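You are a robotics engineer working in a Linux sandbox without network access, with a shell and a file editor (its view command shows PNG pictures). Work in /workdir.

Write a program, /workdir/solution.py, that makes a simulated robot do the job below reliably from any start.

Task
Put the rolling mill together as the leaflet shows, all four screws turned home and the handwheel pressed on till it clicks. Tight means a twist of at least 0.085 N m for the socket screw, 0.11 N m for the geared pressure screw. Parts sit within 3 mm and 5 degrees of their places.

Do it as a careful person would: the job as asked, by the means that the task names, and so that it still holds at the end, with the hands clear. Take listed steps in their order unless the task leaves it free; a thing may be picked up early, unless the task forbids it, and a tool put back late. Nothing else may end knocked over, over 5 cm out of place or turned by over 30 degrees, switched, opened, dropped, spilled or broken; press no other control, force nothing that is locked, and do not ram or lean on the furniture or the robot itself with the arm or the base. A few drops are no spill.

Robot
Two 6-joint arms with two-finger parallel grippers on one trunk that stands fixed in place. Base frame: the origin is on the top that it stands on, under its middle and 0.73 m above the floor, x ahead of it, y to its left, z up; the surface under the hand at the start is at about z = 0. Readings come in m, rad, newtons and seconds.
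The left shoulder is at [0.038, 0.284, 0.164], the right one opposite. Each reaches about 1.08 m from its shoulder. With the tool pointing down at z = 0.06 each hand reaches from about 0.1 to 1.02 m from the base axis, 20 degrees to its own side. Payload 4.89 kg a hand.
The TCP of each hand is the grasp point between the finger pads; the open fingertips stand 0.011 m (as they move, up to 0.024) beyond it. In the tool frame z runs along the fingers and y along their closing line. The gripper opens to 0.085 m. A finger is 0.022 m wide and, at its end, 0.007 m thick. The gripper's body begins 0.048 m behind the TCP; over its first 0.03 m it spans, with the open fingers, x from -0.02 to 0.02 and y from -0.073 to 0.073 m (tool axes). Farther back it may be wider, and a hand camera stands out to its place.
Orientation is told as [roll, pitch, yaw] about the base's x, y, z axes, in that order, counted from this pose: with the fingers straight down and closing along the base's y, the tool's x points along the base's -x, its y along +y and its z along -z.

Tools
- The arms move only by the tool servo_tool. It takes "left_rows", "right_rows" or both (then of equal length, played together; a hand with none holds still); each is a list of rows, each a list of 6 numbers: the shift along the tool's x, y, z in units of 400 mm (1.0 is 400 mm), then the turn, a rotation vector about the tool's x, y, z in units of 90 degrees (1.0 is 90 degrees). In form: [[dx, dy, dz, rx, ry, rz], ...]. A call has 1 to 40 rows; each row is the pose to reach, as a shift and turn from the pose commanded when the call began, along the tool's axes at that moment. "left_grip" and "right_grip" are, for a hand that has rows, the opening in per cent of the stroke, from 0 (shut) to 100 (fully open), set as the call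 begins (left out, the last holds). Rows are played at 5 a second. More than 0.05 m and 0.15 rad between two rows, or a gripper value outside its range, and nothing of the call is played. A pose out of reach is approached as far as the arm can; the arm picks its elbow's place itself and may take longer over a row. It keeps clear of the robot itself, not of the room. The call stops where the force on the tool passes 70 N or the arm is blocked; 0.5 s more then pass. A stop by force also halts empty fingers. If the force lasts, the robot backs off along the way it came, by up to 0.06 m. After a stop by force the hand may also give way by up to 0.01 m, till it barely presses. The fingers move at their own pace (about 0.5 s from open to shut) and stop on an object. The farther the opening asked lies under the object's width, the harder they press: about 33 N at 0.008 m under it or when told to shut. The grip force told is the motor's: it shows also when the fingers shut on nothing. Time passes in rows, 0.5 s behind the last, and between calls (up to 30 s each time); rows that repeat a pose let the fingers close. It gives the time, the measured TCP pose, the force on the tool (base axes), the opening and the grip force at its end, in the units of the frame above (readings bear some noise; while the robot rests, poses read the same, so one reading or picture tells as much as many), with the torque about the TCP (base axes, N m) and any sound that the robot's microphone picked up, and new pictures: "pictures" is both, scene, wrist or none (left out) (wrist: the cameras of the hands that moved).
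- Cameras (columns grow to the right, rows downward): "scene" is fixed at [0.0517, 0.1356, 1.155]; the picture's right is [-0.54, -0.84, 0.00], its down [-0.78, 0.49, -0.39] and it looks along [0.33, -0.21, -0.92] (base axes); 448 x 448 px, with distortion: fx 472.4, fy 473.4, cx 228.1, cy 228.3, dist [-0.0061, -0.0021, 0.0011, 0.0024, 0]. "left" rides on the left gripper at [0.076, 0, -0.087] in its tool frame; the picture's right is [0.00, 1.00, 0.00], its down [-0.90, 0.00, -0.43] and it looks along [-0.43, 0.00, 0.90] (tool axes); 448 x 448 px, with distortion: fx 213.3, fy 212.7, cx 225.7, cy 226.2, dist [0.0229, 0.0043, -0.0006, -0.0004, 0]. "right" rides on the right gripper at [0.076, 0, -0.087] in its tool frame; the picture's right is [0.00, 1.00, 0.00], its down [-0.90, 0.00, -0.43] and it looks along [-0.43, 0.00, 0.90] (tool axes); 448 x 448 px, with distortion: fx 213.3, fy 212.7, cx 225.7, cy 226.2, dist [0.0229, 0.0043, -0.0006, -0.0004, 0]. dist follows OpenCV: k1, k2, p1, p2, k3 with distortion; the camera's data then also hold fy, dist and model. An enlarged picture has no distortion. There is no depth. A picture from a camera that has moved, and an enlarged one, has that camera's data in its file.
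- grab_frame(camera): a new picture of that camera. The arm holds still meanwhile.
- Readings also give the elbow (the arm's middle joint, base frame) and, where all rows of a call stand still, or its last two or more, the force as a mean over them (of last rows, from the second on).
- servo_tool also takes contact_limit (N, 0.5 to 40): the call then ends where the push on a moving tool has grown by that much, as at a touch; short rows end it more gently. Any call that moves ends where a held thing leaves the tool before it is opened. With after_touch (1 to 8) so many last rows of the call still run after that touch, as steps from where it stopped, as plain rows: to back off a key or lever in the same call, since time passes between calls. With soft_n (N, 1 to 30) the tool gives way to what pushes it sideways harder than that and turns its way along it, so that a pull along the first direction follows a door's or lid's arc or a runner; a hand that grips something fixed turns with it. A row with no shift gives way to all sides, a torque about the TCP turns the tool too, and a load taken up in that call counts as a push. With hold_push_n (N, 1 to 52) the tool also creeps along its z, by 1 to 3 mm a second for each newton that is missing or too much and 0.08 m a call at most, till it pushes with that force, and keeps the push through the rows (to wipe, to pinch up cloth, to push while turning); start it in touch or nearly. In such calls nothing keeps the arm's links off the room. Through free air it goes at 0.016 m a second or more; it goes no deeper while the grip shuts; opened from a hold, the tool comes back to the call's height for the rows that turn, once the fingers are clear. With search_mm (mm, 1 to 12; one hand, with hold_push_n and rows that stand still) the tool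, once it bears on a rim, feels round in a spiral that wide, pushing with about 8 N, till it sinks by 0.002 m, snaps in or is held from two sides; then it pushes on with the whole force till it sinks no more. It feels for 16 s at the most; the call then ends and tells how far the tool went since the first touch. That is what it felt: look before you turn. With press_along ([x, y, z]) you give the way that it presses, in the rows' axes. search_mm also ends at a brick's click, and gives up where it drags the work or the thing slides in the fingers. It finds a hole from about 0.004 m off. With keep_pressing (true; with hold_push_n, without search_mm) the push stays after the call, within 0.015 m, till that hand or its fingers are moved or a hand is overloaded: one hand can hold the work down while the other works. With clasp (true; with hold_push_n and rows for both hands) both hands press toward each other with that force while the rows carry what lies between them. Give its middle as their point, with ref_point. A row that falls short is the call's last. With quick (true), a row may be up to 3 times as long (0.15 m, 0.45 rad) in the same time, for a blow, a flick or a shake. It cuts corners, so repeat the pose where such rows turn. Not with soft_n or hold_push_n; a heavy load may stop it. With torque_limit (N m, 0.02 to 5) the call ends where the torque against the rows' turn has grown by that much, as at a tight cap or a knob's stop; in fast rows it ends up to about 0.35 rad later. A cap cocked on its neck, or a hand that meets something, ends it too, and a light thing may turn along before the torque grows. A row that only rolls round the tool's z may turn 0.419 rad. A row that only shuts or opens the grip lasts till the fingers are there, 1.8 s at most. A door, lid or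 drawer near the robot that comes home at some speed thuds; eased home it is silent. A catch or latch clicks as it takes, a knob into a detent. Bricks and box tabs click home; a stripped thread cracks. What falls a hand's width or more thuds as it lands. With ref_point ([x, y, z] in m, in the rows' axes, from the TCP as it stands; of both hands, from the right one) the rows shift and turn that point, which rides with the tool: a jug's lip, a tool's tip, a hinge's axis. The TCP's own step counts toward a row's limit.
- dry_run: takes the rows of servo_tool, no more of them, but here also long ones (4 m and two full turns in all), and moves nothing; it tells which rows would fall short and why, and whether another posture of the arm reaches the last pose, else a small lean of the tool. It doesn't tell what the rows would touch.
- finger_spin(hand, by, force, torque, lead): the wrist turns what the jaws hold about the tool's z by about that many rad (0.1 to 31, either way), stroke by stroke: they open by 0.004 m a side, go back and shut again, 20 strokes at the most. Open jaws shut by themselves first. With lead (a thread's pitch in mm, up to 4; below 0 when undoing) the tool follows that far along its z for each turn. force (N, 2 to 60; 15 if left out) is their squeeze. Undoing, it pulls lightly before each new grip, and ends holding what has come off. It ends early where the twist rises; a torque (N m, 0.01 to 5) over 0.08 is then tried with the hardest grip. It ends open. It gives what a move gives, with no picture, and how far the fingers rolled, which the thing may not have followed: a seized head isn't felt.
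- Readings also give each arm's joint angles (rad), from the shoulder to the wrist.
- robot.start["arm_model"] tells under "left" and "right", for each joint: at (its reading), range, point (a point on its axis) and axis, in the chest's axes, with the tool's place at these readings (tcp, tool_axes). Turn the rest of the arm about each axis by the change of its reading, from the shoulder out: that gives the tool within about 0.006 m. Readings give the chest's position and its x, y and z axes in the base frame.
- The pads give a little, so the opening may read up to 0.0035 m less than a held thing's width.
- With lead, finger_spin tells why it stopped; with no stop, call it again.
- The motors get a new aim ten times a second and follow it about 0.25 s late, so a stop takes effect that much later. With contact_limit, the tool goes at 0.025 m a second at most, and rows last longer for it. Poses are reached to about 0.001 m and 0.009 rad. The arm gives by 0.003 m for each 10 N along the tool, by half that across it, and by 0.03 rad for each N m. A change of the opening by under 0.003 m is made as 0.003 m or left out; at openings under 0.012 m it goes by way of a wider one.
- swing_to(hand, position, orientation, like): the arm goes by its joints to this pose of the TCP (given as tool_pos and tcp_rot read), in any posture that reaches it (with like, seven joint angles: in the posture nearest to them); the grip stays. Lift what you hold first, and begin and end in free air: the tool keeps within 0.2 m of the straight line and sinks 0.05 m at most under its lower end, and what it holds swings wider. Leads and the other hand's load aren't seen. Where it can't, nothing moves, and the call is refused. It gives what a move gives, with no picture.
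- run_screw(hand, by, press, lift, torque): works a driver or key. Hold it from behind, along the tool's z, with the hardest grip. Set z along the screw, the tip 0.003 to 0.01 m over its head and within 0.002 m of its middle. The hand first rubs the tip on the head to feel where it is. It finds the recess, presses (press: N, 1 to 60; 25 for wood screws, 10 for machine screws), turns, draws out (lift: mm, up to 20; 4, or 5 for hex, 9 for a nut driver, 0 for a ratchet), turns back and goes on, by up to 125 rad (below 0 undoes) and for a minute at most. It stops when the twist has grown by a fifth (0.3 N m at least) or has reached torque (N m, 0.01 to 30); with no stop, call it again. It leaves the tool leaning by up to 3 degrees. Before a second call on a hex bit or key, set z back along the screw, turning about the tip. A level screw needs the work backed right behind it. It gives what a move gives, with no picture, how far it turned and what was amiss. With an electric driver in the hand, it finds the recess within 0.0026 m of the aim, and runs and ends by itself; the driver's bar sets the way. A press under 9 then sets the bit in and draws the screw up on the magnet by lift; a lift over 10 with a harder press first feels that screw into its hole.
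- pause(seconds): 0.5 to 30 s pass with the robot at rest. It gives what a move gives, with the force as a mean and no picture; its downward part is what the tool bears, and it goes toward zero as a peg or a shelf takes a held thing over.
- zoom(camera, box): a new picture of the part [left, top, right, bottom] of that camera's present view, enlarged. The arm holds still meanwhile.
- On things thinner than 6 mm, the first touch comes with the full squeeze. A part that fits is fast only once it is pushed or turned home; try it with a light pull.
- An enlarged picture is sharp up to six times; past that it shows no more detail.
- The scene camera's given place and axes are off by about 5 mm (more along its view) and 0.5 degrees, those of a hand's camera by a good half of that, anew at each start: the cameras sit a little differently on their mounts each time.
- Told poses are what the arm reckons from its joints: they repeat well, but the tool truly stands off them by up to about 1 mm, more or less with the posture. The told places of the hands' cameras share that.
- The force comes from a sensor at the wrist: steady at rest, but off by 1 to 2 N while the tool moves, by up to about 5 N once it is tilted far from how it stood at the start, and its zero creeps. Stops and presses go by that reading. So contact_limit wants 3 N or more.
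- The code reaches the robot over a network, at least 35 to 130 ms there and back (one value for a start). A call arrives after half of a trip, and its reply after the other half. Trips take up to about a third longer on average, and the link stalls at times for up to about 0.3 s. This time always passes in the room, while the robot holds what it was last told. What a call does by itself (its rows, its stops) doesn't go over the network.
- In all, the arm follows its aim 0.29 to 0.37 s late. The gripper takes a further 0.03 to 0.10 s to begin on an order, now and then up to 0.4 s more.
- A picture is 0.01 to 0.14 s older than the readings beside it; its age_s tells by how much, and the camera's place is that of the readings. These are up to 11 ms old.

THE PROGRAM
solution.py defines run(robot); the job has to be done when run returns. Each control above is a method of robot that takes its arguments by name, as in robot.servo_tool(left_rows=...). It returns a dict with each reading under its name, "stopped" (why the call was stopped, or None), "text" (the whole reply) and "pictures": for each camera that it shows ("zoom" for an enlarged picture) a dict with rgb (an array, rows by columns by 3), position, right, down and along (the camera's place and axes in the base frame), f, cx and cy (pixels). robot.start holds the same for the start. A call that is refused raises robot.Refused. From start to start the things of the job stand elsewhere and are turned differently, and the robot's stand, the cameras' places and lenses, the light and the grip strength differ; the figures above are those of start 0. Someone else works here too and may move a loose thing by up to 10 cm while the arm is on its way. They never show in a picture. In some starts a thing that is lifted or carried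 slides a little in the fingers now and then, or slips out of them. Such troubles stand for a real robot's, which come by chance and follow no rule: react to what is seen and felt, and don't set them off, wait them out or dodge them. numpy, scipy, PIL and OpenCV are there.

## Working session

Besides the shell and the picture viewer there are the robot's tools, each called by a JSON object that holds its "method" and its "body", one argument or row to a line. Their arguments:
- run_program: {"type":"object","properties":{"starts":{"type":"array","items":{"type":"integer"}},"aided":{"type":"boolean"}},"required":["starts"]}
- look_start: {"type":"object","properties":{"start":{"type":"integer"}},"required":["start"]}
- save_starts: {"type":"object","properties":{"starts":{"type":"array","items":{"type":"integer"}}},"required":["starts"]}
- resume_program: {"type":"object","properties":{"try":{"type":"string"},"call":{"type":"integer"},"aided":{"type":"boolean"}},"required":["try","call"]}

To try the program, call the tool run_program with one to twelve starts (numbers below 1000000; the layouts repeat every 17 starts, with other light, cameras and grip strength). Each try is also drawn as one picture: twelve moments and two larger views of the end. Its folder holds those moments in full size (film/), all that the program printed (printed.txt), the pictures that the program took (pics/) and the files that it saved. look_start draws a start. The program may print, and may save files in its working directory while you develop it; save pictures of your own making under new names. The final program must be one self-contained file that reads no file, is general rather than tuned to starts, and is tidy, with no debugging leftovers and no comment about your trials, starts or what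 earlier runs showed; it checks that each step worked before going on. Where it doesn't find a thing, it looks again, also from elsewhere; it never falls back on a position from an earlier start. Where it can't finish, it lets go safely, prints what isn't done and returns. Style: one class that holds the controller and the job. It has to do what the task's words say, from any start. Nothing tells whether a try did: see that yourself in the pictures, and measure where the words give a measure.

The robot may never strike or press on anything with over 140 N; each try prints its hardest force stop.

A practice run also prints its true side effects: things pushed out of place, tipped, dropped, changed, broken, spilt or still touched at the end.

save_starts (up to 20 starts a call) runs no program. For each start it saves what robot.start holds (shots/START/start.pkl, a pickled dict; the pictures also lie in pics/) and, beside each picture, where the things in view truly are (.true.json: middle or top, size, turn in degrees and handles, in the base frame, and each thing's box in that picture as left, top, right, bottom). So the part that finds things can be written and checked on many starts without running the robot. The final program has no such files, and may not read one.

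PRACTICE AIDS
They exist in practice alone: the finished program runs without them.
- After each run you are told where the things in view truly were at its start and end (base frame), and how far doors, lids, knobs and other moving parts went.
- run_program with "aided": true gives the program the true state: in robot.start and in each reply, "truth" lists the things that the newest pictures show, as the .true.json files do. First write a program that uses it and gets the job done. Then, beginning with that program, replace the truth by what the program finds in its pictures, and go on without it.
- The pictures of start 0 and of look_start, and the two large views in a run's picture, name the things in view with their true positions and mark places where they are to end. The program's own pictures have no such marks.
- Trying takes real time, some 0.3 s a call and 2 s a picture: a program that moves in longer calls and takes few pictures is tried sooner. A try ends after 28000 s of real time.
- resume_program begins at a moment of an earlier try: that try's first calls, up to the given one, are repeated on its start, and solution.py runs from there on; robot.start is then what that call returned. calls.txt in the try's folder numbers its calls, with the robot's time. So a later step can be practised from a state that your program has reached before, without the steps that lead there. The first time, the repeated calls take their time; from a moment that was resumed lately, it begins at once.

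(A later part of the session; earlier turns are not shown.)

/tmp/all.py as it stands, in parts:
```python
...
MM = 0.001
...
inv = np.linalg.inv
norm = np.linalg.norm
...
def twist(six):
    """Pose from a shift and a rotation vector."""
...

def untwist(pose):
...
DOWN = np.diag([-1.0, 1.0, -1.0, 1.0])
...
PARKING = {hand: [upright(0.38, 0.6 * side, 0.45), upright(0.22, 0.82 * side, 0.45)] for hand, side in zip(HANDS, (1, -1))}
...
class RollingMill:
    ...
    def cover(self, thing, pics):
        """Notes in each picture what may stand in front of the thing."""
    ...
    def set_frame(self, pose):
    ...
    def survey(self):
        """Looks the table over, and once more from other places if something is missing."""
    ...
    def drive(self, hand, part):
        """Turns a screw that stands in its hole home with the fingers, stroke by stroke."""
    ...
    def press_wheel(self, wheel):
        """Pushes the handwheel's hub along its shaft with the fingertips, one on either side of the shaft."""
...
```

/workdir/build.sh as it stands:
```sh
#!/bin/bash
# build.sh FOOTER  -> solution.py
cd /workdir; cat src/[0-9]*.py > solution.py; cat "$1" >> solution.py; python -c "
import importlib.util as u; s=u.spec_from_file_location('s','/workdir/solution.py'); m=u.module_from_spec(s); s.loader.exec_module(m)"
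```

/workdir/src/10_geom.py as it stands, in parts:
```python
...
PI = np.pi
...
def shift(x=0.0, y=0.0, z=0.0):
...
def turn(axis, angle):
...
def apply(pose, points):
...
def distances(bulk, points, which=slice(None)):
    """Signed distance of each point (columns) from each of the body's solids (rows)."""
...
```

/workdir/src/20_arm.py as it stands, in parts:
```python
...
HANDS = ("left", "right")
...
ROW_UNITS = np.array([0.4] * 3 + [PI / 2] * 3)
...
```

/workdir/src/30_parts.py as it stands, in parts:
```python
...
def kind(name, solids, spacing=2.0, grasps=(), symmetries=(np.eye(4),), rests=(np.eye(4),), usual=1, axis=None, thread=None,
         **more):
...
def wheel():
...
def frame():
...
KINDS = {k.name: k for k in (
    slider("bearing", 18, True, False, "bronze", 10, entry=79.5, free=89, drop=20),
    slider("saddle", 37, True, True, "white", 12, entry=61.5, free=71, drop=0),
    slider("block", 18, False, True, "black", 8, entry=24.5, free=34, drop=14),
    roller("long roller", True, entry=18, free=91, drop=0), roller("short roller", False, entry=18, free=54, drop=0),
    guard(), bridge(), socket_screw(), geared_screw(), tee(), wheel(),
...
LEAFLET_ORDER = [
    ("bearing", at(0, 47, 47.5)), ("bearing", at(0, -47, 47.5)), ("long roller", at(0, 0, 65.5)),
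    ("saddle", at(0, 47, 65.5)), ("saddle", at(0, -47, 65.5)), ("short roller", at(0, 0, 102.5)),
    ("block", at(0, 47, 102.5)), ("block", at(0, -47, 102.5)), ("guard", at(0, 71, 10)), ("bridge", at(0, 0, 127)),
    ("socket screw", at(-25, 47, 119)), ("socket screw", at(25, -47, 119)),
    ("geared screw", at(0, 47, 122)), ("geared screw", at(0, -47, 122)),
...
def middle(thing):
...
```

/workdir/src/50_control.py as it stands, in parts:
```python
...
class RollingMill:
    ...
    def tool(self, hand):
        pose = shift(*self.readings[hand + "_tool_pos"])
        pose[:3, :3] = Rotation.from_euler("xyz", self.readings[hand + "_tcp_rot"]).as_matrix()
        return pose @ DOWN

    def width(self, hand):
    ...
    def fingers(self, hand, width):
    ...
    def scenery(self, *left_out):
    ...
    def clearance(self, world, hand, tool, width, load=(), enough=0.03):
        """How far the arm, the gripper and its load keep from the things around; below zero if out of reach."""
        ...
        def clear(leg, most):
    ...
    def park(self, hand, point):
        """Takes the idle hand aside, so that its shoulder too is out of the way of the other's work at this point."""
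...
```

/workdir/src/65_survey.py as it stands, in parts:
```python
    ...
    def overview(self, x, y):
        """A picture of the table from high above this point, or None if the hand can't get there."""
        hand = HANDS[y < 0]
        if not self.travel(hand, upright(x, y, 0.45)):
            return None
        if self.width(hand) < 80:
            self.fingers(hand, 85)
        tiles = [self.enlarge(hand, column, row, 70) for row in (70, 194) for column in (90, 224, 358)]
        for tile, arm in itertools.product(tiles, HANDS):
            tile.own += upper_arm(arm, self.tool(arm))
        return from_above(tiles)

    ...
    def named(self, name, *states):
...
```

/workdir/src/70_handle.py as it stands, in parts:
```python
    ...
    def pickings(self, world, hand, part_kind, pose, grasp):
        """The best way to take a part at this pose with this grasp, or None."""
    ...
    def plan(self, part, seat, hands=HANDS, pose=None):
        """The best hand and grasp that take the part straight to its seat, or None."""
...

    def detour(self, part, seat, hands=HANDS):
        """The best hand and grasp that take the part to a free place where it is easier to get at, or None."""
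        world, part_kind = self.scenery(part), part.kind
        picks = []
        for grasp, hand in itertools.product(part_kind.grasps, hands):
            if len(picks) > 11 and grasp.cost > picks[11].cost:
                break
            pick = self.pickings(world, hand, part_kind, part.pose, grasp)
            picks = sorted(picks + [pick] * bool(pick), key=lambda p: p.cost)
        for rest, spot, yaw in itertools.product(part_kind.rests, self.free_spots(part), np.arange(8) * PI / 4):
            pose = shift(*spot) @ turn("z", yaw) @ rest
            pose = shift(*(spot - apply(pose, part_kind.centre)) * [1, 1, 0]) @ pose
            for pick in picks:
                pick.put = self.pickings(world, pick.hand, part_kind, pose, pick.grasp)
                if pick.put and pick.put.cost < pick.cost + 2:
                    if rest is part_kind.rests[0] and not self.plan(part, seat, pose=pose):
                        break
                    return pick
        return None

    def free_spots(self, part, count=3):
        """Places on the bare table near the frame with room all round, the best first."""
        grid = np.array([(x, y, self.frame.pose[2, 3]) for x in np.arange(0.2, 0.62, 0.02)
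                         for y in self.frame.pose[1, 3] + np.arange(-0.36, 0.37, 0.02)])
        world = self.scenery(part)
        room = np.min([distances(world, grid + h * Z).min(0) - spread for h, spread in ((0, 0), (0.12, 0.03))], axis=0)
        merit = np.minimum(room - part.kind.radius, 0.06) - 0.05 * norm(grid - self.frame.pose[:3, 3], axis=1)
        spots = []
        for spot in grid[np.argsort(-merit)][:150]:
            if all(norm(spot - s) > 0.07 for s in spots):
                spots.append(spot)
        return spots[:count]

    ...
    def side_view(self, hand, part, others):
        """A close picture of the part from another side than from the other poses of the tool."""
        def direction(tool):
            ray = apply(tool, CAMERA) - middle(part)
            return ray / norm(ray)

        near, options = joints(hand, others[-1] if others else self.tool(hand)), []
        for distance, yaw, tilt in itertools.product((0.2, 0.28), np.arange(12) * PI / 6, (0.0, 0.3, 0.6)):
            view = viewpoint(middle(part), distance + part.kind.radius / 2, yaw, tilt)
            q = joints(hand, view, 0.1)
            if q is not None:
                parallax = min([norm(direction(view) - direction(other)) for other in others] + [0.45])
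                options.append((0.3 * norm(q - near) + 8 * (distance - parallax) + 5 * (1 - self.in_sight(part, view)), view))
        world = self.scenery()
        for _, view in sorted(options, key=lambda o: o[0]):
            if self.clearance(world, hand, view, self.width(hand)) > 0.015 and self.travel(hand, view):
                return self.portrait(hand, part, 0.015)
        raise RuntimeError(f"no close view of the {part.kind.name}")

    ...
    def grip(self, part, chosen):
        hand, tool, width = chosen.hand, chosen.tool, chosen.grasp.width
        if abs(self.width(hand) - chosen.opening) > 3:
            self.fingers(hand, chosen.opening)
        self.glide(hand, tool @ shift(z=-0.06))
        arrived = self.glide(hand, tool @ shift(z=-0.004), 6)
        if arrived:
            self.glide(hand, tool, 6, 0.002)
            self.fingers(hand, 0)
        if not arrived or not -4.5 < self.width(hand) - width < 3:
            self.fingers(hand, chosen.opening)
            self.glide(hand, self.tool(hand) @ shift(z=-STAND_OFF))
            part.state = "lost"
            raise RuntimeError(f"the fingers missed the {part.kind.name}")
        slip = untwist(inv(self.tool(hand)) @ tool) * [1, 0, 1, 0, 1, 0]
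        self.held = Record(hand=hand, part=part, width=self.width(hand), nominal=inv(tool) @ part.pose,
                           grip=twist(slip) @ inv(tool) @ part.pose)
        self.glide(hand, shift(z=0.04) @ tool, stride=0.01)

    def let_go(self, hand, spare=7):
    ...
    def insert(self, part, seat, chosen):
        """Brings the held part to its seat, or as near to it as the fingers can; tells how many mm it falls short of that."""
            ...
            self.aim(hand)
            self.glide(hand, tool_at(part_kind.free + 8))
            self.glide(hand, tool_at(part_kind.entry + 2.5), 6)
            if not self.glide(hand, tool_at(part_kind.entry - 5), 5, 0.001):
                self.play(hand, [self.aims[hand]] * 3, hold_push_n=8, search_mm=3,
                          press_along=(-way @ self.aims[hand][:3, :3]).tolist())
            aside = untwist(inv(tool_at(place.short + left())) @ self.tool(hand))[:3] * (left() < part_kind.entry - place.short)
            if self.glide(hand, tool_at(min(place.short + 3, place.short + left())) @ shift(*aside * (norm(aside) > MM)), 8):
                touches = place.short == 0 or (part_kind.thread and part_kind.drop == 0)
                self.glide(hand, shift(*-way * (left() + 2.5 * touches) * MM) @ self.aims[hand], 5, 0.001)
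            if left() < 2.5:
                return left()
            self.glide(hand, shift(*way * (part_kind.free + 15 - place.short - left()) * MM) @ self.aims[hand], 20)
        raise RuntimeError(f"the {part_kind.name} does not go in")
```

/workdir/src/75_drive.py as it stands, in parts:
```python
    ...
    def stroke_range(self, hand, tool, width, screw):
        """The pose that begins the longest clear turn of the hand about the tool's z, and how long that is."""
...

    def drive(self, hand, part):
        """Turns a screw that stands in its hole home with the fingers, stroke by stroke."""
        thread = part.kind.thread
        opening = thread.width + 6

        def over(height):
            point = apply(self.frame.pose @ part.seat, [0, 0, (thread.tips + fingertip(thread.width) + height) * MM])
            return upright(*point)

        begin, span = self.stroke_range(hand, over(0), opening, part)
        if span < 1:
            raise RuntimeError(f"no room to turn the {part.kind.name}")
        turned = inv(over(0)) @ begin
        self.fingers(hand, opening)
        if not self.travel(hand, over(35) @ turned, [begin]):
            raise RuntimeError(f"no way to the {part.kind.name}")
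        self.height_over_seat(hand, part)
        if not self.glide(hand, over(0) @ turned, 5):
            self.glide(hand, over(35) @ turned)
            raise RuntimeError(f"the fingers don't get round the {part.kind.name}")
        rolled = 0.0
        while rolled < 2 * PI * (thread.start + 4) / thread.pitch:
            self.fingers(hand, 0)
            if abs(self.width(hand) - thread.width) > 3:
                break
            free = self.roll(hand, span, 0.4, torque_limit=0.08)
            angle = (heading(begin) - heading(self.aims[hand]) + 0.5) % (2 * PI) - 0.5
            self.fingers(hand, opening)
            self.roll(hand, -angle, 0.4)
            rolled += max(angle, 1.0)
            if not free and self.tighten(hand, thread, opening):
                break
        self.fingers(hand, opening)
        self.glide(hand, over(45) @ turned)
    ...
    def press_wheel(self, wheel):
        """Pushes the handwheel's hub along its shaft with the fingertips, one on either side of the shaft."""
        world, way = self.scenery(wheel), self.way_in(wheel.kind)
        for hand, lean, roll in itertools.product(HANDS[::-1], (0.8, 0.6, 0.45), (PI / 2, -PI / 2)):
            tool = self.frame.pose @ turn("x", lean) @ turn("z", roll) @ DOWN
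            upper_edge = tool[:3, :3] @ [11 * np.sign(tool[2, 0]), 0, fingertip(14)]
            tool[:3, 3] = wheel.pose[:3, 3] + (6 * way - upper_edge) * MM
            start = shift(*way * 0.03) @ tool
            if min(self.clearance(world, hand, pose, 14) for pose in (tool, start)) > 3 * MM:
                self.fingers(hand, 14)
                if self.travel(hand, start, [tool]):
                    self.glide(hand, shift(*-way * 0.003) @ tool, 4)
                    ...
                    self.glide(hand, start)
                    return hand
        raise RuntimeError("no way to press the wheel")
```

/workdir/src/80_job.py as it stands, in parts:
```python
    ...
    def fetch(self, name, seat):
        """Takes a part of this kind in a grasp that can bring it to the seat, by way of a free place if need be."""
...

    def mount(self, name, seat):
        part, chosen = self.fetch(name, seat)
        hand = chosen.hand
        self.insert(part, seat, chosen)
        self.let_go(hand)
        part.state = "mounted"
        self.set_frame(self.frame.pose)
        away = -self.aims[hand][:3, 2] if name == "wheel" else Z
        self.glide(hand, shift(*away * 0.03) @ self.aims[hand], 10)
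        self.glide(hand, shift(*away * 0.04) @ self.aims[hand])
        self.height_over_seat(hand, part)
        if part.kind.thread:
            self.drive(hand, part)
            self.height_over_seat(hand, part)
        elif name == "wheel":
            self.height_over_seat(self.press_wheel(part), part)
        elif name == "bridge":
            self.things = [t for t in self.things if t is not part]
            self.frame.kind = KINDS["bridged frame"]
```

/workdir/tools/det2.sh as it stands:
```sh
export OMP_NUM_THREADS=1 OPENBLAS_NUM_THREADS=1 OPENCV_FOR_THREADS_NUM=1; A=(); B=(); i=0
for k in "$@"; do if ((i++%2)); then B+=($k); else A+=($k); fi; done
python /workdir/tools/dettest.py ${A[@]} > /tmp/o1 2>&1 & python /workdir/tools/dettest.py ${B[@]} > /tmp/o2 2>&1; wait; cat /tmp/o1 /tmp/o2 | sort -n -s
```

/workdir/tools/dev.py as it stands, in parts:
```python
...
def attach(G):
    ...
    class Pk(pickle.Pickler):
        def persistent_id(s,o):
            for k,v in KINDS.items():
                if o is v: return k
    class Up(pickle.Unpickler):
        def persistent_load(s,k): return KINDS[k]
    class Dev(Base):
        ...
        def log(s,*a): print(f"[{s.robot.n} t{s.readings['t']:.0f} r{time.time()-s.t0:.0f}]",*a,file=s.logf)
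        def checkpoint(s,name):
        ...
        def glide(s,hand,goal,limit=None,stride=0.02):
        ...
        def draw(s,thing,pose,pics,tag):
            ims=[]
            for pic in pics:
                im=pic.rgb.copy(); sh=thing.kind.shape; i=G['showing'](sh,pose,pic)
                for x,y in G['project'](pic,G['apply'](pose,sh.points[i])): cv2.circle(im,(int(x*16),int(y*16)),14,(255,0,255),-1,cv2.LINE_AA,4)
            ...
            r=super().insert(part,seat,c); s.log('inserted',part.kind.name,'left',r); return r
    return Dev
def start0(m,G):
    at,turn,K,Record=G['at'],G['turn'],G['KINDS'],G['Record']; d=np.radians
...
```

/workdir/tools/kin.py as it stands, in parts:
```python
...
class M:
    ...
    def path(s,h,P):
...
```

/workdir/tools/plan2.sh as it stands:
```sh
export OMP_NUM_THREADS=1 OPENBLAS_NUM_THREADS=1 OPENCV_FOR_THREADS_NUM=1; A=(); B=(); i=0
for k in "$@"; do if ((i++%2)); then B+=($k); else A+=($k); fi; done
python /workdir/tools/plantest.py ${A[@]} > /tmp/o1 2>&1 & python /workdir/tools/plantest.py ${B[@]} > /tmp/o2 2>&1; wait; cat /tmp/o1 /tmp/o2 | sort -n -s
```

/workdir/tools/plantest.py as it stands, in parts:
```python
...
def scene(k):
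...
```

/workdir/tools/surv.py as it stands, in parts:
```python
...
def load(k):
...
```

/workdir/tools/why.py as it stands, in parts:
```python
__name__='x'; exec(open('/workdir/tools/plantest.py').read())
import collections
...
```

```bash
cd /workdir && python - <<'E'
s=open('src/70_handle.py').read()
i=s.index('    def detour('); j=s.index('    def free_spots')
s=s[:i]+'''    def detour(self, part, seat, hands=HANDS):
        """The best hand and grasp that take the part to a free place where it is easier to get at, or None."""
        world, picks = self.scenery(part), []
        for grasp, hand in itertools.product(part.kind.grasps, hands):
            if len(picks) > 11 and grasp.cost > picks[11].cost:
                break
            pick = self.pickings(world, hand, part.kind, part.pose, grasp)
            picks = sorted(picks + [pick] * bool(pick), key=lambda p: p.cost)
        return self.way_station(part, seat, picks) if picks else None

    def way_station(self, part, seat, picks):
        """The first of the picks that can set the part down where it can be taken on from; that place is noted in it."""
        world, part_kind = self.scenery(part), part.kind
        for rest, spot, yaw in itertools.product(part_kind.rests, self.free_spots(part), np.arange(8) * PI / 4):
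            pose = shift(*spot) @ turn("z", yaw) @ rest
            pose = shift(*(spot - apply(pose, part_kind.centre)) * [1, 1, 0]) @ pose
            for pick in picks:
                pick.put = self.pickings(world, pick.hand, part_kind, pose, pick.grasp)
                if pick.put and pick.put.cost < pick.cost + 2:
                    if rest is part_kind.rests[0] and not self.plan(part, seat, pose=pose):
                        break
                    return pick
        return None

'''+s[j:]
s=s.replace('''        room = np.min([distances(world, grid + h * Z).min(0) - spread for h, spread in ((0, 0), (0.12, 0.03))], axis=0)
''','''        room = np.min([distances(world, grid + h * Z).min(0) - spread for h, spread in ((0, 0), (0.12, 0.03))]
                      + [[cv2.pointPolygonTest(np.float32(self.outline), spot[:2], True) for spot in grid]], axis=0)
''')
s=s.replace("self.held = Record(hand=hand, part=part, width=self.width(hand), nominal","self.held = Record(hand=hand, part=part, grasp=chosen.grasp, width=self.width(hand), nominal")
open('src/70_handle.py','w').write(s)

s=open('src/80_job.py').read()
i=s.index('    def mount')
s=s[:i]+'''    def mount(self, name, seat):
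        """Brings a part of this kind to the seat and lets go of it there."""
        part, chosen = self.fetch(name, seat)
        hand = part.hand = chosen.hand
        self.insert(part, seat, chosen)
        self.let_go(hand)
        part.state = "mounted"
        self.set_frame(self.frame.pose)
        away = -self.aims[hand][:3, 2] if name == "wheel" else Z
        self.glide(hand, shift(*away * 0.03) @ self.aims[hand], 10)
        self.glide(hand, shift(*away * 0.04) @ self.aims[hand])
        return part

    def fasten(self, part):
        """Makes sure that a part sits on its seat, turning or pressing it home where it has to be."""
        name, hand = part.kind.name, part.hand
        self.height_over_seat(hand, part)
        if part.kind.thread:
            self.drive(hand, part)
            self.height_over_seat(hand, part)
        elif name == "wheel":
            self.height_over_seat(self.press_wheel(part), part)
        elif name == "bridge":
            self.things = [t for t in self.things if t is not part]
            self.frame.kind = KINDS["bridged frame"]

    def recover(self, seat):
        """After a mishap: sets down what is held and lifts the hands clear."""
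        for hand in HANDS:
            self.aims[hand] = self.tool(hand)
            if self.tool(hand)[2, 3] < 0.25:
                self.glide(hand, shift(z=0.03) @ self.aims[hand], 15)
        if self.held:
            held = self.held
            pick = self.way_station(held.part, seat, [Record(hand=held.hand, grasp=held.grasp, cost=4.0)])
            if pick:
                self.put_down(held.hand, pick.put.tool)

    def step(self, name, seat):
        """One step of the leaflet, tried again after a mishap."""
        part = trouble = None
        self.barred = {hand: [] for hand in HANDS}
        for _ in range(5):
            try:
                if trouble:
                    self.recover(seat)
                if part is None or part.state != "mounted":
                    part = self.mount(name, seat)
                return self.fasten(part)
            except (RuntimeError, self.robot.Refused) as error:
                trouble = error
                self.report(trouble)
        raise RuntimeError(str(trouble))

    def report(self, trouble):
        print("trying again:", trouble)

    def withdraw(self):
        for hand in HANDS:
            self.park(hand, self.frame.pose[:3, 3])
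'''
open('src/80_job.py','w').write(s)

s=open('tools/dev.py').read()
s=s.replace('''            for k,v in KINDS.items():
                if o is v: return k
''','''            for k,v in KINDS.items():
                if o is v: return k
            if type(o) is Record and hasattr(o,'looks'): return ('pic',{k:v for k,v in vars(o).items() if k in('pose','f','centre','camera','hand')})
''').replace("def persistent_load(s,k): return KINDS[k]","def persistent_load(s,k): return KINDS[k] if isinstance(k,str) else Record(**k[1])")
s=s.replace('''    return Dev
''','''        def report(s,e):
            s.log('TROUBLE',e); s.troubles=getattr(s,'troubles',0)+1
            if not isinstance(e,RuntimeError): traceback.print_exc(file=s.logf)
        def height_over_seat(s,hand,part):
            r=super().height_over_seat(hand,part); s.log('height',part.kind.name,np.array(r)); return r
        def prepare(s,pics):
            pickle.dump([{k:v for k,v in vars(p).items() if k in('rgb','told','pose','f','centre','covers','free','camera','hand','own')} for p in pics],open(f'pics_{s.robot.n}.pkl','wb'))
            return super().prepare(pics)
        def find(s,kd,pics,c,*a):
            f=super().find(kd,pics,c,*a); s.log('find',kd.name,[(round(float(t.score),2),*(G['middle'](t)*1000).round().astype(int).tolist()) for t in f[:c+1]]); return f
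        def put_down(s,hand,tool):
            s.log('put down',tool[:3,3]*1000,'z',tool[:3,2]); return super().put_down(hand,tool)
        def roll(s,hand,angle,step,**o):
            a=G['heading'](s.tool(hand)); r=super().roll(hand,angle,step,**o)
            if angle>0: s.log(' roll %.2f'%angle,o,r,'went %.2f'%((a-G['heading'](s.tool(hand)))%6.283),'F',np.array(s.readings[hand+'_ft_force']),'Tz %.3f'%s.readings[hand+'_torque'][2])
            return r
    return Dev
''')
s=s.replace("im=pic.rgb.copy(); sh=thing.kind.shape","if pic.free is not None: continue\n                im=pic.rgb.copy(); sh=thing.kind.shape")
open('tools/dev.py','w').write(s)
E
cat > foot/full.py <<'E'


def run(robot):
    import sys, traceback, json
    sys.path.insert(0, '/workdir/tools')
    import dev
    cfg = json.load(open('/workdir/tools/cfg.json'))
    m = dev.attach(globals())(robot, cfg.get('ck'))
    k = 0
    try:
        if not cfg.get('ck'):
            m.survey(); m.next = 0; m.checkpoint('0')
        for k in range(m.next, cfg.get('last', 16)):
            m.log('STEP', k, LEAFLET_ORDER[k][0])
            m.step(*LEAFLET_ORDER[k]); m.next = k + 1; m.checkpoint(str(k + 1))
        m.withdraw(); m.log('DONE'); print('done', getattr(m, 'troubles', 0))
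    except Exception as e:
        traceback.print_exc(file=m.logf); print('failed', k, str(e)[:80])
E
echo '{}' > tools/cfg.json
python - <<'E'
s=open('/workdir/tools/dev.py').read()
open('/workdir/tools/dev.py','w').write(s)
s=open('/workdir/src/10_geom.py').read()
E
./build.sh foot/full.py; cat > lg.sh <<'E'
#!/bin/bash
# condensed log of the newest run (or $1)
R=${1:-$(ls -d /workdir/runs/* | tail -1)}; grep -v -e "travel.*True" -e "glide.*None True" -e "glide.* 10 True" -e "glide.* 6 True" -e "_grip': [1-9]" -e "'stopped': 'touch'" -e CHECKPOINT $R/log.txt | cut -c1-${2:-200}
E
```

```text
(no output)
```

{"method": "run_program", "body": {
  "starts": [17,25,22,27]
}}

```text
start 17: the program ran to its end; ended at 112 s after 99 calls; force stops 0; side effects: mill bronze1 is still touched; picture: runs/024_start17/film.png
truly, at the start (base frame, m): bronze bearing middle [0.157, -0.01, 0.009], turned -71.0 degrees; bronze bearing middle [0.642, 0.243, 0.009], turned 86.0 degrees; white nylon saddle middle [0.504, 0.103, 0.019], turned -78.0 degrees; white nylon saddle middle [0.551, 0.254, 0.019], turned 110.0 degrees; black pressure block middle [0.248, 0.007, 0.009], turned 166.0 degrees; black pressure block middle [0.476, -0.03, 0.009], turned -135.0 degrees; long roller middle [0.278, 0.149, 0.031], turned -177.0 degrees; short roller middle [0.349, 0.164, 0.031], turned -177.0 degrees; red gear guard middle [0.456, 0.237, 0.059], turned 13.0 degrees; blue bridge middle [0.197, -0.094, 0.02], turned 166.0 degrees; geared tee handle middle [0.397, -0.439, 0.027], turned -169.0 degrees; socket screw middle [0.389, -0.324, 0.01], turned -174.0 degrees; socket screw middle [0.224, -0.173, 0.004], turned -175.0 degrees; geared pressure screw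 middle [0.31, -0.074, 0.021], turned -76.0 degrees; geared pressure screw middle [0.491, -0.154, 0.021], turned 51.0 degrees; black handwheel middle [0.462, -0.292, 0.053], turned 1.0 degrees
truly, at the end (base frame, m): bronze bearing middle [0.157, -0.01, 0.009], turned -71.0 degrees; bronze bearing middle [0.378, -0.033, 0.062], turned 90.0 degrees; white nylon saddle middle [0.504, 0.103, 0.019], turned -78.0 degrees; white nylon saddle middle [0.551, 0.254, 0.019], turned 110.0 degrees; black pressure block middle [0.248, 0.007, 0.009], turned 166.0 degrees; black pressure block middle [0.476, -0.03, 0.009], turned -135.0 degrees; long roller middle [0.278, 0.149, 0.031], turned -177.0 degrees; short roller middle [0.349, 0.164, 0.031], turned -177.0 degrees; red gear guard middle [0.456, 0.237, 0.059], turned 13.0 degrees; blue bridge middle [0.197, -0.094, 0.02], turned 166.0 degrees; geared tee handle middle [0.397, -0.439, 0.027], turned -169.0 degrees; socket screw middle [0.389, -0.324, 0.01], turned -174.0 degrees; socket screw middle [0.224, -0.173, 0.004], turned -175.0 degrees; geared pressure screw middle [0.31, -0.074, 0.021], turned -76.0 degrees; geared pressure screw middle [0.491, -0.154, 0.021], turned 51.0 degrees; black handwheel middle [0.462, -0.292, 0.053], turned 1.0 degrees
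failed 0 unsupported operand type(s) for *: 'float' and 'NoneType'

start 25: the program ran to its end; ended at 101 s after 94 calls; force stops 0; side effects: none; picture: runs/024_start25/film.png
truly, at the start (base frame, m): bronze bearing middle [0.495, 0.274, 0.009], turned 2.0 degrees; bronze bearing middle [0.516, 0.183, 0.009], turned -107.0 degrees; white nylon saddle middle [0.372, 0.125, 0.019], turned 150.0 degrees; white nylon saddle middle [0.265, -0.027, 0.019], turned -12.0 degrees; black pressure block middle [0.488, -0.129, 0.009], turned 171.0 degrees; black pressure block middle [0.451, 0.189, 0.009], turned 127.0 degrees; long roller middle [0.19, 0.117, 0.031], turned -178.0 degrees; short roller middle [0.261, 0.131, 0.031], turned -178.0 degrees; red gear guard middle [0.616, 0.217, 0.059], turned 81.0 degrees; blue bridge middle [0.205, -0.246, 0.024], turned 45.0 degrees; geared tee handle middle [0.329, -0.435, 0.027], turned 103.0 degrees; socket screw middle [0.249, -0.397, 0.01], turned -159.0 degrees; socket screw middle [0.457, -0.33, 0.01], turned 78.0 degrees; geared pressure screw middle [0.489, 0.023, 0.021], turned 109.0 degrees; geared pressure screw middle [0.185, -0.396, 0.021], turned -80.0 degrees; black handwheel middle [0.478, -0.276, 0.053], turned -1.0 degrees
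truly, at the end (base frame, m): bronze bearing middle [0.495, 0.274, 0.009], turned 2.0 degrees; bronze bearing middle [0.497, 0.124, 0.009], turned -108.0 degrees; white nylon saddle middle [0.372, 0.125, 0.019], turned 150.0 degrees; white nylon saddle middle [0.265, -0.027, 0.019], turned -12.0 degrees; black pressure block middle [0.488, -0.129, 0.009], turned 171.0 degrees; black pressure block middle [0.451, 0.189, 0.009], turned 127.0 degrees; long roller middle [0.19, 0.117, 0.031], turned -178.0 degrees; short roller middle [0.261, 0.131, 0.031], turned -178.0 degrees; red gear guard middle [0.616, 0.217, 0.059], turned 81.0 degrees; blue bridge middle [0.205, -0.246, 0.024], turned 45.0 degrees; geared tee handle middle [0.329, -0.435, 0.027], turned 103.0 degrees; socket screw middle [0.249, -0.397, 0.01], turned -159.0 degrees; socket screw middle [0.457, -0.33, 0.01], turned 78.0 degrees; geared pressure screw middle [0.489, 0.023, 0.021], turned 109.0 degrees; geared pressure screw middle [0.185, -0.396, 0.021], turned -80.0 degrees; black handwheel middle [0.478, -0.276, 0.053], turned -1.0 degrees
failed 0 tuple indices must be integers or slices, not numpy.bool

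start 22: the program ran to its end; ended at 101 s after 91 calls; force stops 0; side effects: none; picture: runs/024_start22/film.png
truly, at the start (base frame, m): bronze bearing middle [0.149, -0.129, 0.009], turned 158.0 degrees; bronze bearing middle [0.548, 0.05, 0.009], turned -178.0 degrees; white nylon saddle middle [0.456, -0.092, 0.019], turned 114.0 degrees; white nylon saddle middle [0.497, -0.16, 0.019], turned -63.0 degrees; black pressure block middle [0.482, -0.281, 0.009], turned 42.0 degrees; black pressure block middle [0.264, -0.258, 0.009], turned -6.0 degrees; long roller middle [0.257, -0.029, 0.031], turned -179.0 degrees; short roller middle [0.329, -0.017, 0.031], turned -179.0 degrees; red gear guard middle [0.269, -0.198, 0.059], turned -65.0 degrees; blue bridge middle [0.243, -0.43, 0.029], turned -53.0 degrees; geared tee handle middle [0.431, -0.373, 0.021], turned 102.0 degrees; socket screw middle [0.194, -0.212, 0.004], turned 158.0 degrees; socket screw middle [0.438, -0.686, 0.004], turned 7.0 degrees; geared pressure screw middle [0.256, -0.606, 0.027], turned 10.0 degrees; black handwheel middle [0.481, -0.48, 0.053], turned 0.0 degrees; yellow hex key middle [0.479, -0.626, 0.064], turned -90.0 degrees
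truly, at the end (base frame, m): bronze bearing middle [0.149, -0.129, 0.009], turned 158.0 degrees; bronze bearing middle [0.548, 0.05, 0.009], turned -178.0 degrees; white nylon saddle middle [0.456, -0.092, 0.019], turned 114.0 degrees; white nylon saddle middle [0.497, -0.16, 0.019], turned -63.0 degrees; black pressure block middle [0.482, -0.281, 0.009], turned 42.0 degrees; long roller middle [0.257, -0.029, 0.031], turned -179.0 degrees; short roller middle [0.329, -0.017, 0.031], turned -179.0 degrees; red gear guard middle [0.269, -0.198, 0.059], turned -65.0 degrees; geared tee handle middle [0.431, -0.373, 0.021], turned 102.0 degrees; geared pressure screw middle [0.142, -0.55, 0.021], turned 15.0 degrees; geared pressure screw middle [0.256, -0.606, 0.027], turned 10.0 degrees; black handwheel middle [0.481, -0.48, 0.053], turned 0.0 degrees; lotus leaflet middle [0.617, 0.32, 0.133], turned -90.0 degrees; scrap tray middle [0.308, 0.142, 0.012], turned -90.0 degrees; roller rest middle [0.292, -0.028, 0.016], turned -89.0 degrees; pearl thumb nut middle [0.298, 0.28, 0.121], turned -90.0 degrees
failed 0 tuple indices must be integers or slices, not numpy.bool

start 27: the program ran to its end; ended at 82 s after 79 calls; force stops 0; side effects: none; picture: runs/024_start27/film.png
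truly, at the start (base frame, m): bronze bearing middle [0.464, -0.209, 0.009], turned 132.0 degrees; bronze bearing middle [0.484, 0.0, 0.009], turned -1.0 degrees; white nylon saddle middle [0.273, -0.362, 0.019], turned 100.0 degrees; white nylon saddle middle [0.551, -0.135, 0.019], turned 11.0 degrees; black pressure block middle [0.464, -0.065, 0.009], turned 71.0 degrees; black pressure block middle [0.544, -0.055, 0.009], turned -140.0 degrees; long roller middle [0.231, -0.154, 0.031], turned 173.0 degrees; short roller middle [0.304, -0.152, 0.031], turned 173.0 degrees; red gear guard middle [0.643, -0.119, 0.059], turned 16.0 degrees; blue bridge middle [0.326, -0.604, 0.032], turned 76.0 degrees; geared tee handle middle [0.132, -0.641, 0.021], turned 51.0 degrees; socket screw middle [0.208, -0.688, 0.004], turned 176.0 degrees; socket screw middle [0.402, -0.764, 0.009], turned -109.0 degrees; geared pressure screw middle [0.482, -0.297, 0.021], turned 98.0 degrees; geared pressure screw middle [0.467, -0.441, 0.021], turned 106.0 degrees; black handwheel middle [0.481, -0.58, 0.053], turned 0.0 degrees
truly, at the end (base frame, m): bronze bearing middle [0.464, -0.209, 0.009], turned 132.0 degrees; bronze bearing middle [0.484, 0.0, 0.009], turned -1.0 degrees; white nylon saddle middle [0.273, -0.362, 0.019], turned 100.0 degrees; white nylon saddle middle [0.551, -0.135, 0.019], turned 11.0 degrees; black pressure block middle [0.464, -0.065, 0.009], turned 71.0 degrees; black pressure block middle [0.544, -0.055, 0.009], turned -140.0 degrees; long roller middle [0.231, -0.154, 0.031], turned 173.0 degrees; short roller middle [0.304, -0.152, 0.031], turned 173.0 degrees; red gear guard middle [0.643, -0.119, 0.059], turned 16.0 degrees; blue bridge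 middle [0.326, -0.604, 0.032], turned 76.0 degrees; geared tee handle middle [0.132, -0.641, 0.021], turned 51.0 degrees; socket screw middle [0.208, -0.688, 0.004], turned 176.0 degrees; socket screw middle [0.402, -0.764, 0.009], turned -109.0 degrees; geared pressure screw middle [0.482, -0.297, 0.021], turned 98.0 degrees; geared pressure screw middle [0.467, -0.441, 0.021], turned 106.0 degrees; black handwheel middle [0.481, -0.58, 0.053], turned 0.0 degrees
failed 0 tuple indices must be integers or slices, not numpy.bool
```

```bash
cd /workdir && sed -i 's/HANDS\[y < 0\]/HANDS[int(y < 0)]/' src/65_survey.py && sed -i 's/touches = place.short == 0 or (part_kind.thread and part_kind.drop == 0)/touches = place.short == 0 or part_kind.drop == 0/' src/70_handle.py && cat > tools/mock.py <<'E'
_n=__name__; __name__='x'; exec(open('/workdir/tools/plantest.py').read())
import traceback
class Kin(Fake):
    def __init__(s,k):
        super().__init__(k); s.pose={h:PARKING[h][0] for h in HANDS}; s.w={h:85.0 for h in HANDS}; s.thing=0; s.t=0; s.strokes=0
    def reply(s,stopped=None):
        r=dict(stopped=stopped,text='',t=s.t)
        for h in HANDS:
            r[h+'_tool_pos']=s.pose[h][:3,3]; r[h+'_tcp_rot']=Rotation.from_matrix((s.pose[h]@DOWN)[:3,:3]).as_euler('xyz'); r[h+'_width']=s.w[h]*MM; r[h+'_ft_force']=[0,0,0]; r[h+'_torque']=[0,0,0]
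        return r
    def servo_tool(s,**kw):
        stop=None
        for h in HANDS:
            if h+'_rows' in kw:
                R=np.array([[0]*6]+kw[h+'_rows'])*ROW_UNITS; assert len(R)<=41; s.t+=0.2*len(R)+0.5
                for a,b in zip(R,R[1:]):
                    d=untwist(inv(twist(a))@twist(b)); assert norm(d[:3])<0.0501 and (norm(d[3:])<0.1501 or (norm(d[:5])<1e-4 and abs(d[5])<0.419)),d
                s.pose[h]=s.pose[h]@twist(R[-1])
                if h+'_grip' in kw: s.w[h]=kw[h+'_grip']*0.85 or s.thing
        if 'torque_limit' in kw:
            s.strokes+=1; stop='torque' if s.strokes>2 else None
        return s.reply(stop)
    def zoom(s,camera,box):
        P=s.pose[camera]@s.mount[camera]
        return dict(pictures=dict(zoom=dict(rgb=np.zeros((448,448,3),np.uint8),position=P[:3,3],right=P[:3,0],down=P[:3,1],along=P[:3,2],f=500.,cx=224.,cy=224.)))
class M(Dev):
    def match(s,thing,pics,*a,**k): s.cover(thing,pics); return thing.pose,0.7
    def calibrate(s,hand): s.cameras[hand].frame=s.frame.pose
    def grip(s,part,c): s.robot._r.thing=c.grasp.width; s.tags+=c.hand[0]+'*'*bool(c.put); return super().grip(part,c)
    def drive(s,h,part): s.robot._r.thing=part.kind.thread.width; s.robot._r.strokes=0; return super().drive(h,part)
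    def report(s,e): s.tags+=f'<{e}>'; raise KeyError
for k in map(int,sys.argv[1:]):
    m0,T=scene(k); os.makedirs(f'/tmp/off/{k}',exist_ok=True); os.chdir(f'/tmp/off/{k}'); r=Kin(k); m=M(r); r.mount={h:m.cameras[h].mount for h in HANDS}
    m.readings.update(r.reply()); m.aims=dict(r.pose); out=[]; t0=time.time()
    for a in('things','frame','wall','bare','outline'): setattr(m,a,getattr(m0,a))
    for name,seat in LEAFLET_ORDER:
        m.tags=''; m.log('STEP',name)
        try: m.step(name,seat)
        except KeyError:
            p=m.held.part if m.held else (m.named(name,'loose') or [None])[0]; m.held=None
            if p: m.tags+=str((middle(p)*1000).round().astype(int).tolist()); p.state,p.seat='mounted',seat; m.set_frame(m.frame.pose)
        out.append(name[:3]+':'+m.tags)
    m.withdraw(); print(k,'%.0fs'%(time.time()-t0),'t%.0f'%r.t,' '.join(out),flush=True)
E
sed 's/dettest/mock/g' tools/det2.sh > tools/mock2.sh; time bash tools/mock2.sh 0 8 5 10
```

```text
0 72s t734 bea:r bea:l*r lon:r sad:r sad:r sho:r blo:r blo:r gua:r bri:l soc:r soc:l*l gea:l gea:l tee:r whe:r<no way to press the wheel>
5 27s t590 bea:r bea:r lon:r sad:r sad:r sho:r blo:r blo:l*l gua:l bri:l soc:l soc:<the fingers find no hold on the socket screw>[438, -685, 4] gea:r gea:<no close view of the geared screw>[144, -548, 21] tee:r*l whe:r<no way to press the wheel>
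8 38s t674 bea:l bea:l lon:l sad:l sad:l sho:l blo:l blo:l gua:l bri:l soc:l soc:l*l gea:l gea:l tee:l whe:l<no way to press the wheel>
10 31s t726 bea:l bea:r lon:l sad:l sad:l*r sho:l blo:r blo:r gua:r bri:r*r soc:r soc:r*l<no room to turn the socket screw> gea:l gea:r tee:r whe:r<no way to press the wheel>
real	1m40.303s
user	2m47.525s
sys	0m1.709s
```

```bash
cd /workdir && python - <<'E'
s=open('src/75_drive.py').read()
s=s.replace('''    def drive(self, hand, part):
        """Turns a screw that stands in its hole home with the fingers, stroke by stroke."""
        thread = part.kind.thread
''','''    def drive(self, part):
        """Turns a screw that stands in its hole home with the fingers, stroke by stroke."""
        thread = part.kind.thread
''')
s=s.replace('''        begin, span = self.stroke_range(hand, over(0), opening, part)
        if span < 1:
            raise RuntimeError(f"no room to turn the {part.kind.name}")
        turned''','''        ranges = {hand: self.stroke_range(hand, over(0), opening, part) for hand in HANDS}
        hand = part.hand = max(HANDS, key=lambda h: ranges[h][1] + 1.5 * (h == part.hand))
        begin, span = ranges[hand]
        if span < 1:
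            raise RuntimeError(f"no room to turn the {part.kind.name}")
        if self.cameras[hand].frame is None:
            self.calibrate(hand)
        turned''')
s=s.replace('''            if min(self.clearance(world, hand, pose, 14) for pose in (tool, start)) > 3 * MM:
                self.fingers(hand, 14)
''','''            if min(self.clearance(world, hand, shift(*way * d) @ tool, 14) for d in (0.007, 0.03)) > 3 * MM:
                if self.cameras[hand].frame is None:
                    self.calibrate(hand)
                self.fingers(hand, 14)
''')
s=s.replace("in itertools.product(HANDS[::-1], (0.8, 0.6, 0.45), (PI / 2, -PI / 2)):","in itertools.product((wheel.hand, *HANDS), (0.8, 0.6, 0.45), (PI / 2, -PI / 2)):")
s=s.replace("                    return hand\n","                    wheel.hand = hand\n                    return\n")
open('src/75_drive.py','w').write(s)
s=open('src/80_job.py').read()
s=s.replace('''            self.drive(hand, part)
            self.height_over_seat(hand, part)
''','''            self.drive(part)
            self.height_over_seat(part.hand, part)
''').replace("            self.height_over_seat(self.press_wheel(part), part)\n","            self.press_wheel(part)\n            self.height_over_seat(part.hand, part)\n")
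open('src/80_job.py','w').write(s)
s=open('src/70_handle.py').read()
s=s.replace("itertools.product((0.2, 0.28), np.arange(12) * PI / 6, (0.0, 0.3, 0.6))","itertools.product((0.2, 0.27, 0.35), np.arange(12) * PI / 6, (0.0, 0.3, 0.6, 0.85))")
open('src/70_handle.py','w').write(s)
s=open('tools/mock.py').read()
s=s.replace("def drive(s,h,part)","def drive(s,part)").replace("super().drive(h,part)","super().drive(part)")
open('tools/mock.py','w').write(s)
E
time bash tools/mock2.sh 8 5 10 9; ./build.sh foot/full.py
```

```text
5 34s t693 bea:r bea:r lon:r sad:r sad:r sho:r blo:r blo:l*l gua:l bri:l soc:l soc:<the fingers find no hold on the socket screw>[438, -685, 4] gea:r gea:l tee:r*l whe:r
8 38s t696 bea:l bea:l lon:l sad:l sad:l sho:l blo:l blo:l gua:l bri:l soc:l soc:l*l gea:l gea:l tee:l whe:l
9 44s t775 bea:l bea:r lon:r sad:r sad:r sho:r blo:r blo:l gua:l*l bri:l soc:l*l soc:r*r gea:l gea:l tee:r whe:r
10 33s t785 bea:l bea:r lon:l sad:l sad:l*r sho:l blo:r blo:r gua:r bri:r*r soc:r soc:r*l gea:r gea:r tee:r whe:r
real	1m19.385s
user	2m29.885s
sys	0m1.217s
```

{"method": "run_program", "body": {
  "starts": [17,25,27]
}}

```text
start 17: the program ran to its end; ended at 344 s after 287 calls; force stops 0; side effects: none; picture: runs/025_start17/film.png
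truly, at the start (base frame, m): bronze bearing middle [0.157, -0.01, 0.009], turned -71.0 degrees; bronze bearing middle [0.642, 0.243, 0.009], turned 86.0 degrees; white nylon saddle middle [0.504, 0.103, 0.019], turned -78.0 degrees; white nylon saddle middle [0.551, 0.254, 0.019], turned 110.0 degrees; black pressure block middle [0.248, 0.007, 0.009], turned 166.0 degrees; black pressure block middle [0.476, -0.03, 0.009], turned -135.0 degrees; long roller middle [0.278, 0.149, 0.031], turned -177.0 degrees; short roller middle [0.349, 0.164, 0.031], turned -177.0 degrees; red gear guard middle [0.456, 0.237, 0.059], turned 13.0 degrees; blue bridge middle [0.197, -0.094, 0.02], turned 166.0 degrees; geared tee handle middle [0.397, -0.439, 0.027], turned -169.0 degrees; socket screw middle [0.389, -0.324, 0.01], turned -174.0 degrees; socket screw middle [0.224, -0.173, 0.004], turned -175.0 degrees; geared pressure screw middle [0.31, -0.074, 0.021], turned -76.0 degrees; geared pressure screw middle [0.491, -0.154, 0.021], turned 51.0 degrees; black handwheel middle [0.462, -0.292, 0.053], turned 1.0 degrees
truly, at the end (base frame, m): bronze bearing middle [0.574, 0.115, 0.017], turned 89.0 degrees; bronze bearing middle [0.378, -0.033, 0.057], turned 90.0 degrees; white nylon saddle middle [0.504, 0.103, 0.019], turned -78.0 degrees; white nylon saddle middle [0.551, 0.254, 0.019], turned 110.0 degrees; black pressure block middle [0.248, 0.007, 0.009], turned 166.0 degrees; black pressure block middle [0.476, -0.03, 0.009], turned -135.0 degrees; long roller middle [0.278, 0.149, 0.031], turned -177.0 degrees; short roller middle [0.349, 0.164, 0.031], turned -177.0 degrees; red gear guard middle [0.456, 0.237, 0.059], turned 13.0 degrees; blue bridge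 middle [0.197, -0.094, 0.02], turned 166.0 degrees; geared tee handle middle [0.397, -0.439, 0.027], turned -169.0 degrees; socket screw middle [0.389, -0.324, 0.01], turned -174.0 degrees; socket screw middle [0.224, -0.173, 0.004], turned -175.0 degrees; geared pressure screw middle [0.31, -0.074, 0.021], turned -76.0 degrees; geared pressure screw middle [0.491, -0.154, 0.021], turned 51.0 degrees; black handwheel middle [0.462, -0.292, 0.053], turned 1.0 degrees
failed 1 the fingers find no hold on the bearing

start 25: the program ran to its end; ended at 603 s after 543 calls; force stops 0; side effects: none; picture: runs/025_start25/film.png
truly, at the start (base frame, m): bronze bearing middle [0.495, 0.274, 0.009], turned 2.0 degrees; bronze bearing middle [0.516, 0.183, 0.009], turned -107.0 degrees; white nylon saddle middle [0.372, 0.125, 0.019], turned 150.0 degrees; white nylon saddle middle [0.265, -0.027, 0.019], turned -12.0 degrees; black pressure block middle [0.488, -0.129, 0.009], turned 171.0 degrees; black pressure block middle [0.451, 0.189, 0.009], turned 127.0 degrees; long roller middle [0.19, 0.117, 0.031], turned -178.0 degrees; short roller middle [0.261, 0.131, 0.031], turned -178.0 degrees; red gear guard middle [0.616, 0.217, 0.059], turned 81.0 degrees; blue bridge middle [0.205, -0.246, 0.024], turned 45.0 degrees; geared tee handle middle [0.329, -0.435, 0.027], turned 103.0 degrees; socket screw middle [0.249, -0.397, 0.01], turned -159.0 degrees; socket screw middle [0.457, -0.33, 0.01], turned 78.0 degrees; geared pressure screw middle [0.489, 0.023, 0.021], turned 109.0 degrees; geared pressure screw middle [0.185, -0.396, 0.021], turned -80.0 degrees; black handwheel middle [0.478, -0.276, 0.053], turned -1.0 degrees
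truly, at the end (base frame, m): bronze bearing middle [0.378, -0.127, 0.057], turned -90.0 degrees; bronze bearing middle [0.378, -0.033, 0.057], turned -89.0 degrees; white nylon saddle middle [0.378, -0.127, 0.085], turned 90.0 degrees; white nylon saddle middle [0.378, -0.033, 0.085], turned 90.0 degrees; black pressure block middle [0.378, -0.033, 0.112], turned -90.0 degrees; black pressure block middle [0.378, -0.127, 0.112], turned 90.0 degrees; long roller middle [0.378, -0.085, 0.066], turned 180.0 degrees; short roller middle [0.378, -0.074, 0.103], turned 0.0 degrees; red gear guard middle [0.377, -0.009, 0.071], turned -90.0 degrees; blue bridge middle [0.378, -0.08, 0.147], turned 90.0 degrees; geared tee handle middle [0.329, -0.435, 0.027], turned 103.0 degrees; socket screw middle [0.249, -0.397, 0.01], turned -159.0 degrees; socket screw middle [0.353, -0.033, 0.138], turned 57.0 degrees; geared pressure screw middle [0.489, 0.023, 0.021], turned 109.0 degrees; geared pressure screw middle [0.185, -0.396, 0.021], turned -80.0 degrees; black handwheel middle [0.478, -0.276, 0.053], turned -1.0 degrees
failed 10 the socket screw is not where it was

start 27: the program ran to its end; ended at 971 s after 1106 calls; force stops 0; side effects: none; picture: runs/025_start27/film.png
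truly, at the start (base frame, m): bronze bearing middle [0.464, -0.209, 0.009], turned 132.0 degrees; bronze bearing middle [0.484, 0.0, 0.009], turned -1.0 degrees; white nylon saddle middle [0.273, -0.362, 0.019], turned 100.0 degrees; white nylon saddle middle [0.551, -0.135, 0.019], turned 11.0 degrees; black pressure block middle [0.464, -0.065, 0.009], turned 71.0 degrees; black pressure block middle [0.544, -0.055, 0.009], turned -140.0 degrees; long roller middle [0.231, -0.154, 0.031], turned 173.0 degrees; short roller middle [0.304, -0.152, 0.031], turned 173.0 degrees; red gear guard middle [0.643, -0.119, 0.059], turned 16.0 degrees; blue bridge middle [0.326, -0.604, 0.032], turned 76.0 degrees; geared tee handle middle [0.132, -0.641, 0.021], turned 51.0 degrees; socket screw middle [0.208, -0.688, 0.004], turned 176.0 degrees; socket screw middle [0.402, -0.764, 0.009], turned -109.0 degrees; geared pressure screw middle [0.482, -0.297, 0.021], turned 98.0 degrees; geared pressure screw middle [0.467, -0.441, 0.021], turned 106.0 degrees; black handwheel middle [0.481, -0.58, 0.053], turned 0.0 degrees
truly, at the end (base frame, m): bronze bearing middle [0.378, -0.333, 0.057], turned 90.0 degrees; bronze bearing middle [0.378, -0.427, 0.057], turned -90.0 degrees; white nylon saddle middle [0.378, -0.427, 0.085], turned 90.0 degrees; white nylon saddle middle [0.378, -0.333, 0.085], turned -90.0 degrees; black pressure block middle [0.378, -0.427, 0.112], turned -90.0 degrees; black pressure block middle [0.378, -0.333, 0.112], turned 90.0 degrees; long roller middle [0.378, -0.386, 0.066], turned 180.0 degrees; short roller middle [0.378, -0.374, 0.103], turned -180.0 degrees; red gear guard middle [0.378, -0.309, 0.071], turned -90.0 degrees; blue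 bridge middle [0.379, -0.418, 0.144], turned 97.0 degrees; socket screw middle [0.402, -0.764, 0.009], turned -109.0 degrees; geared pressure screw middle [0.482, -0.297, 0.021], turned 98.0 degrees; geared pressure screw middle [0.467, -0.441, 0.021], turned 106.0 degrees; black handwheel middle [0.481, -0.58, 0.053], turned 0.0 degrees; yellow hex key middle [0.479, -0.726, 0.064], turned -90.0 degrees
failed 9 the bridge is not to be found
```

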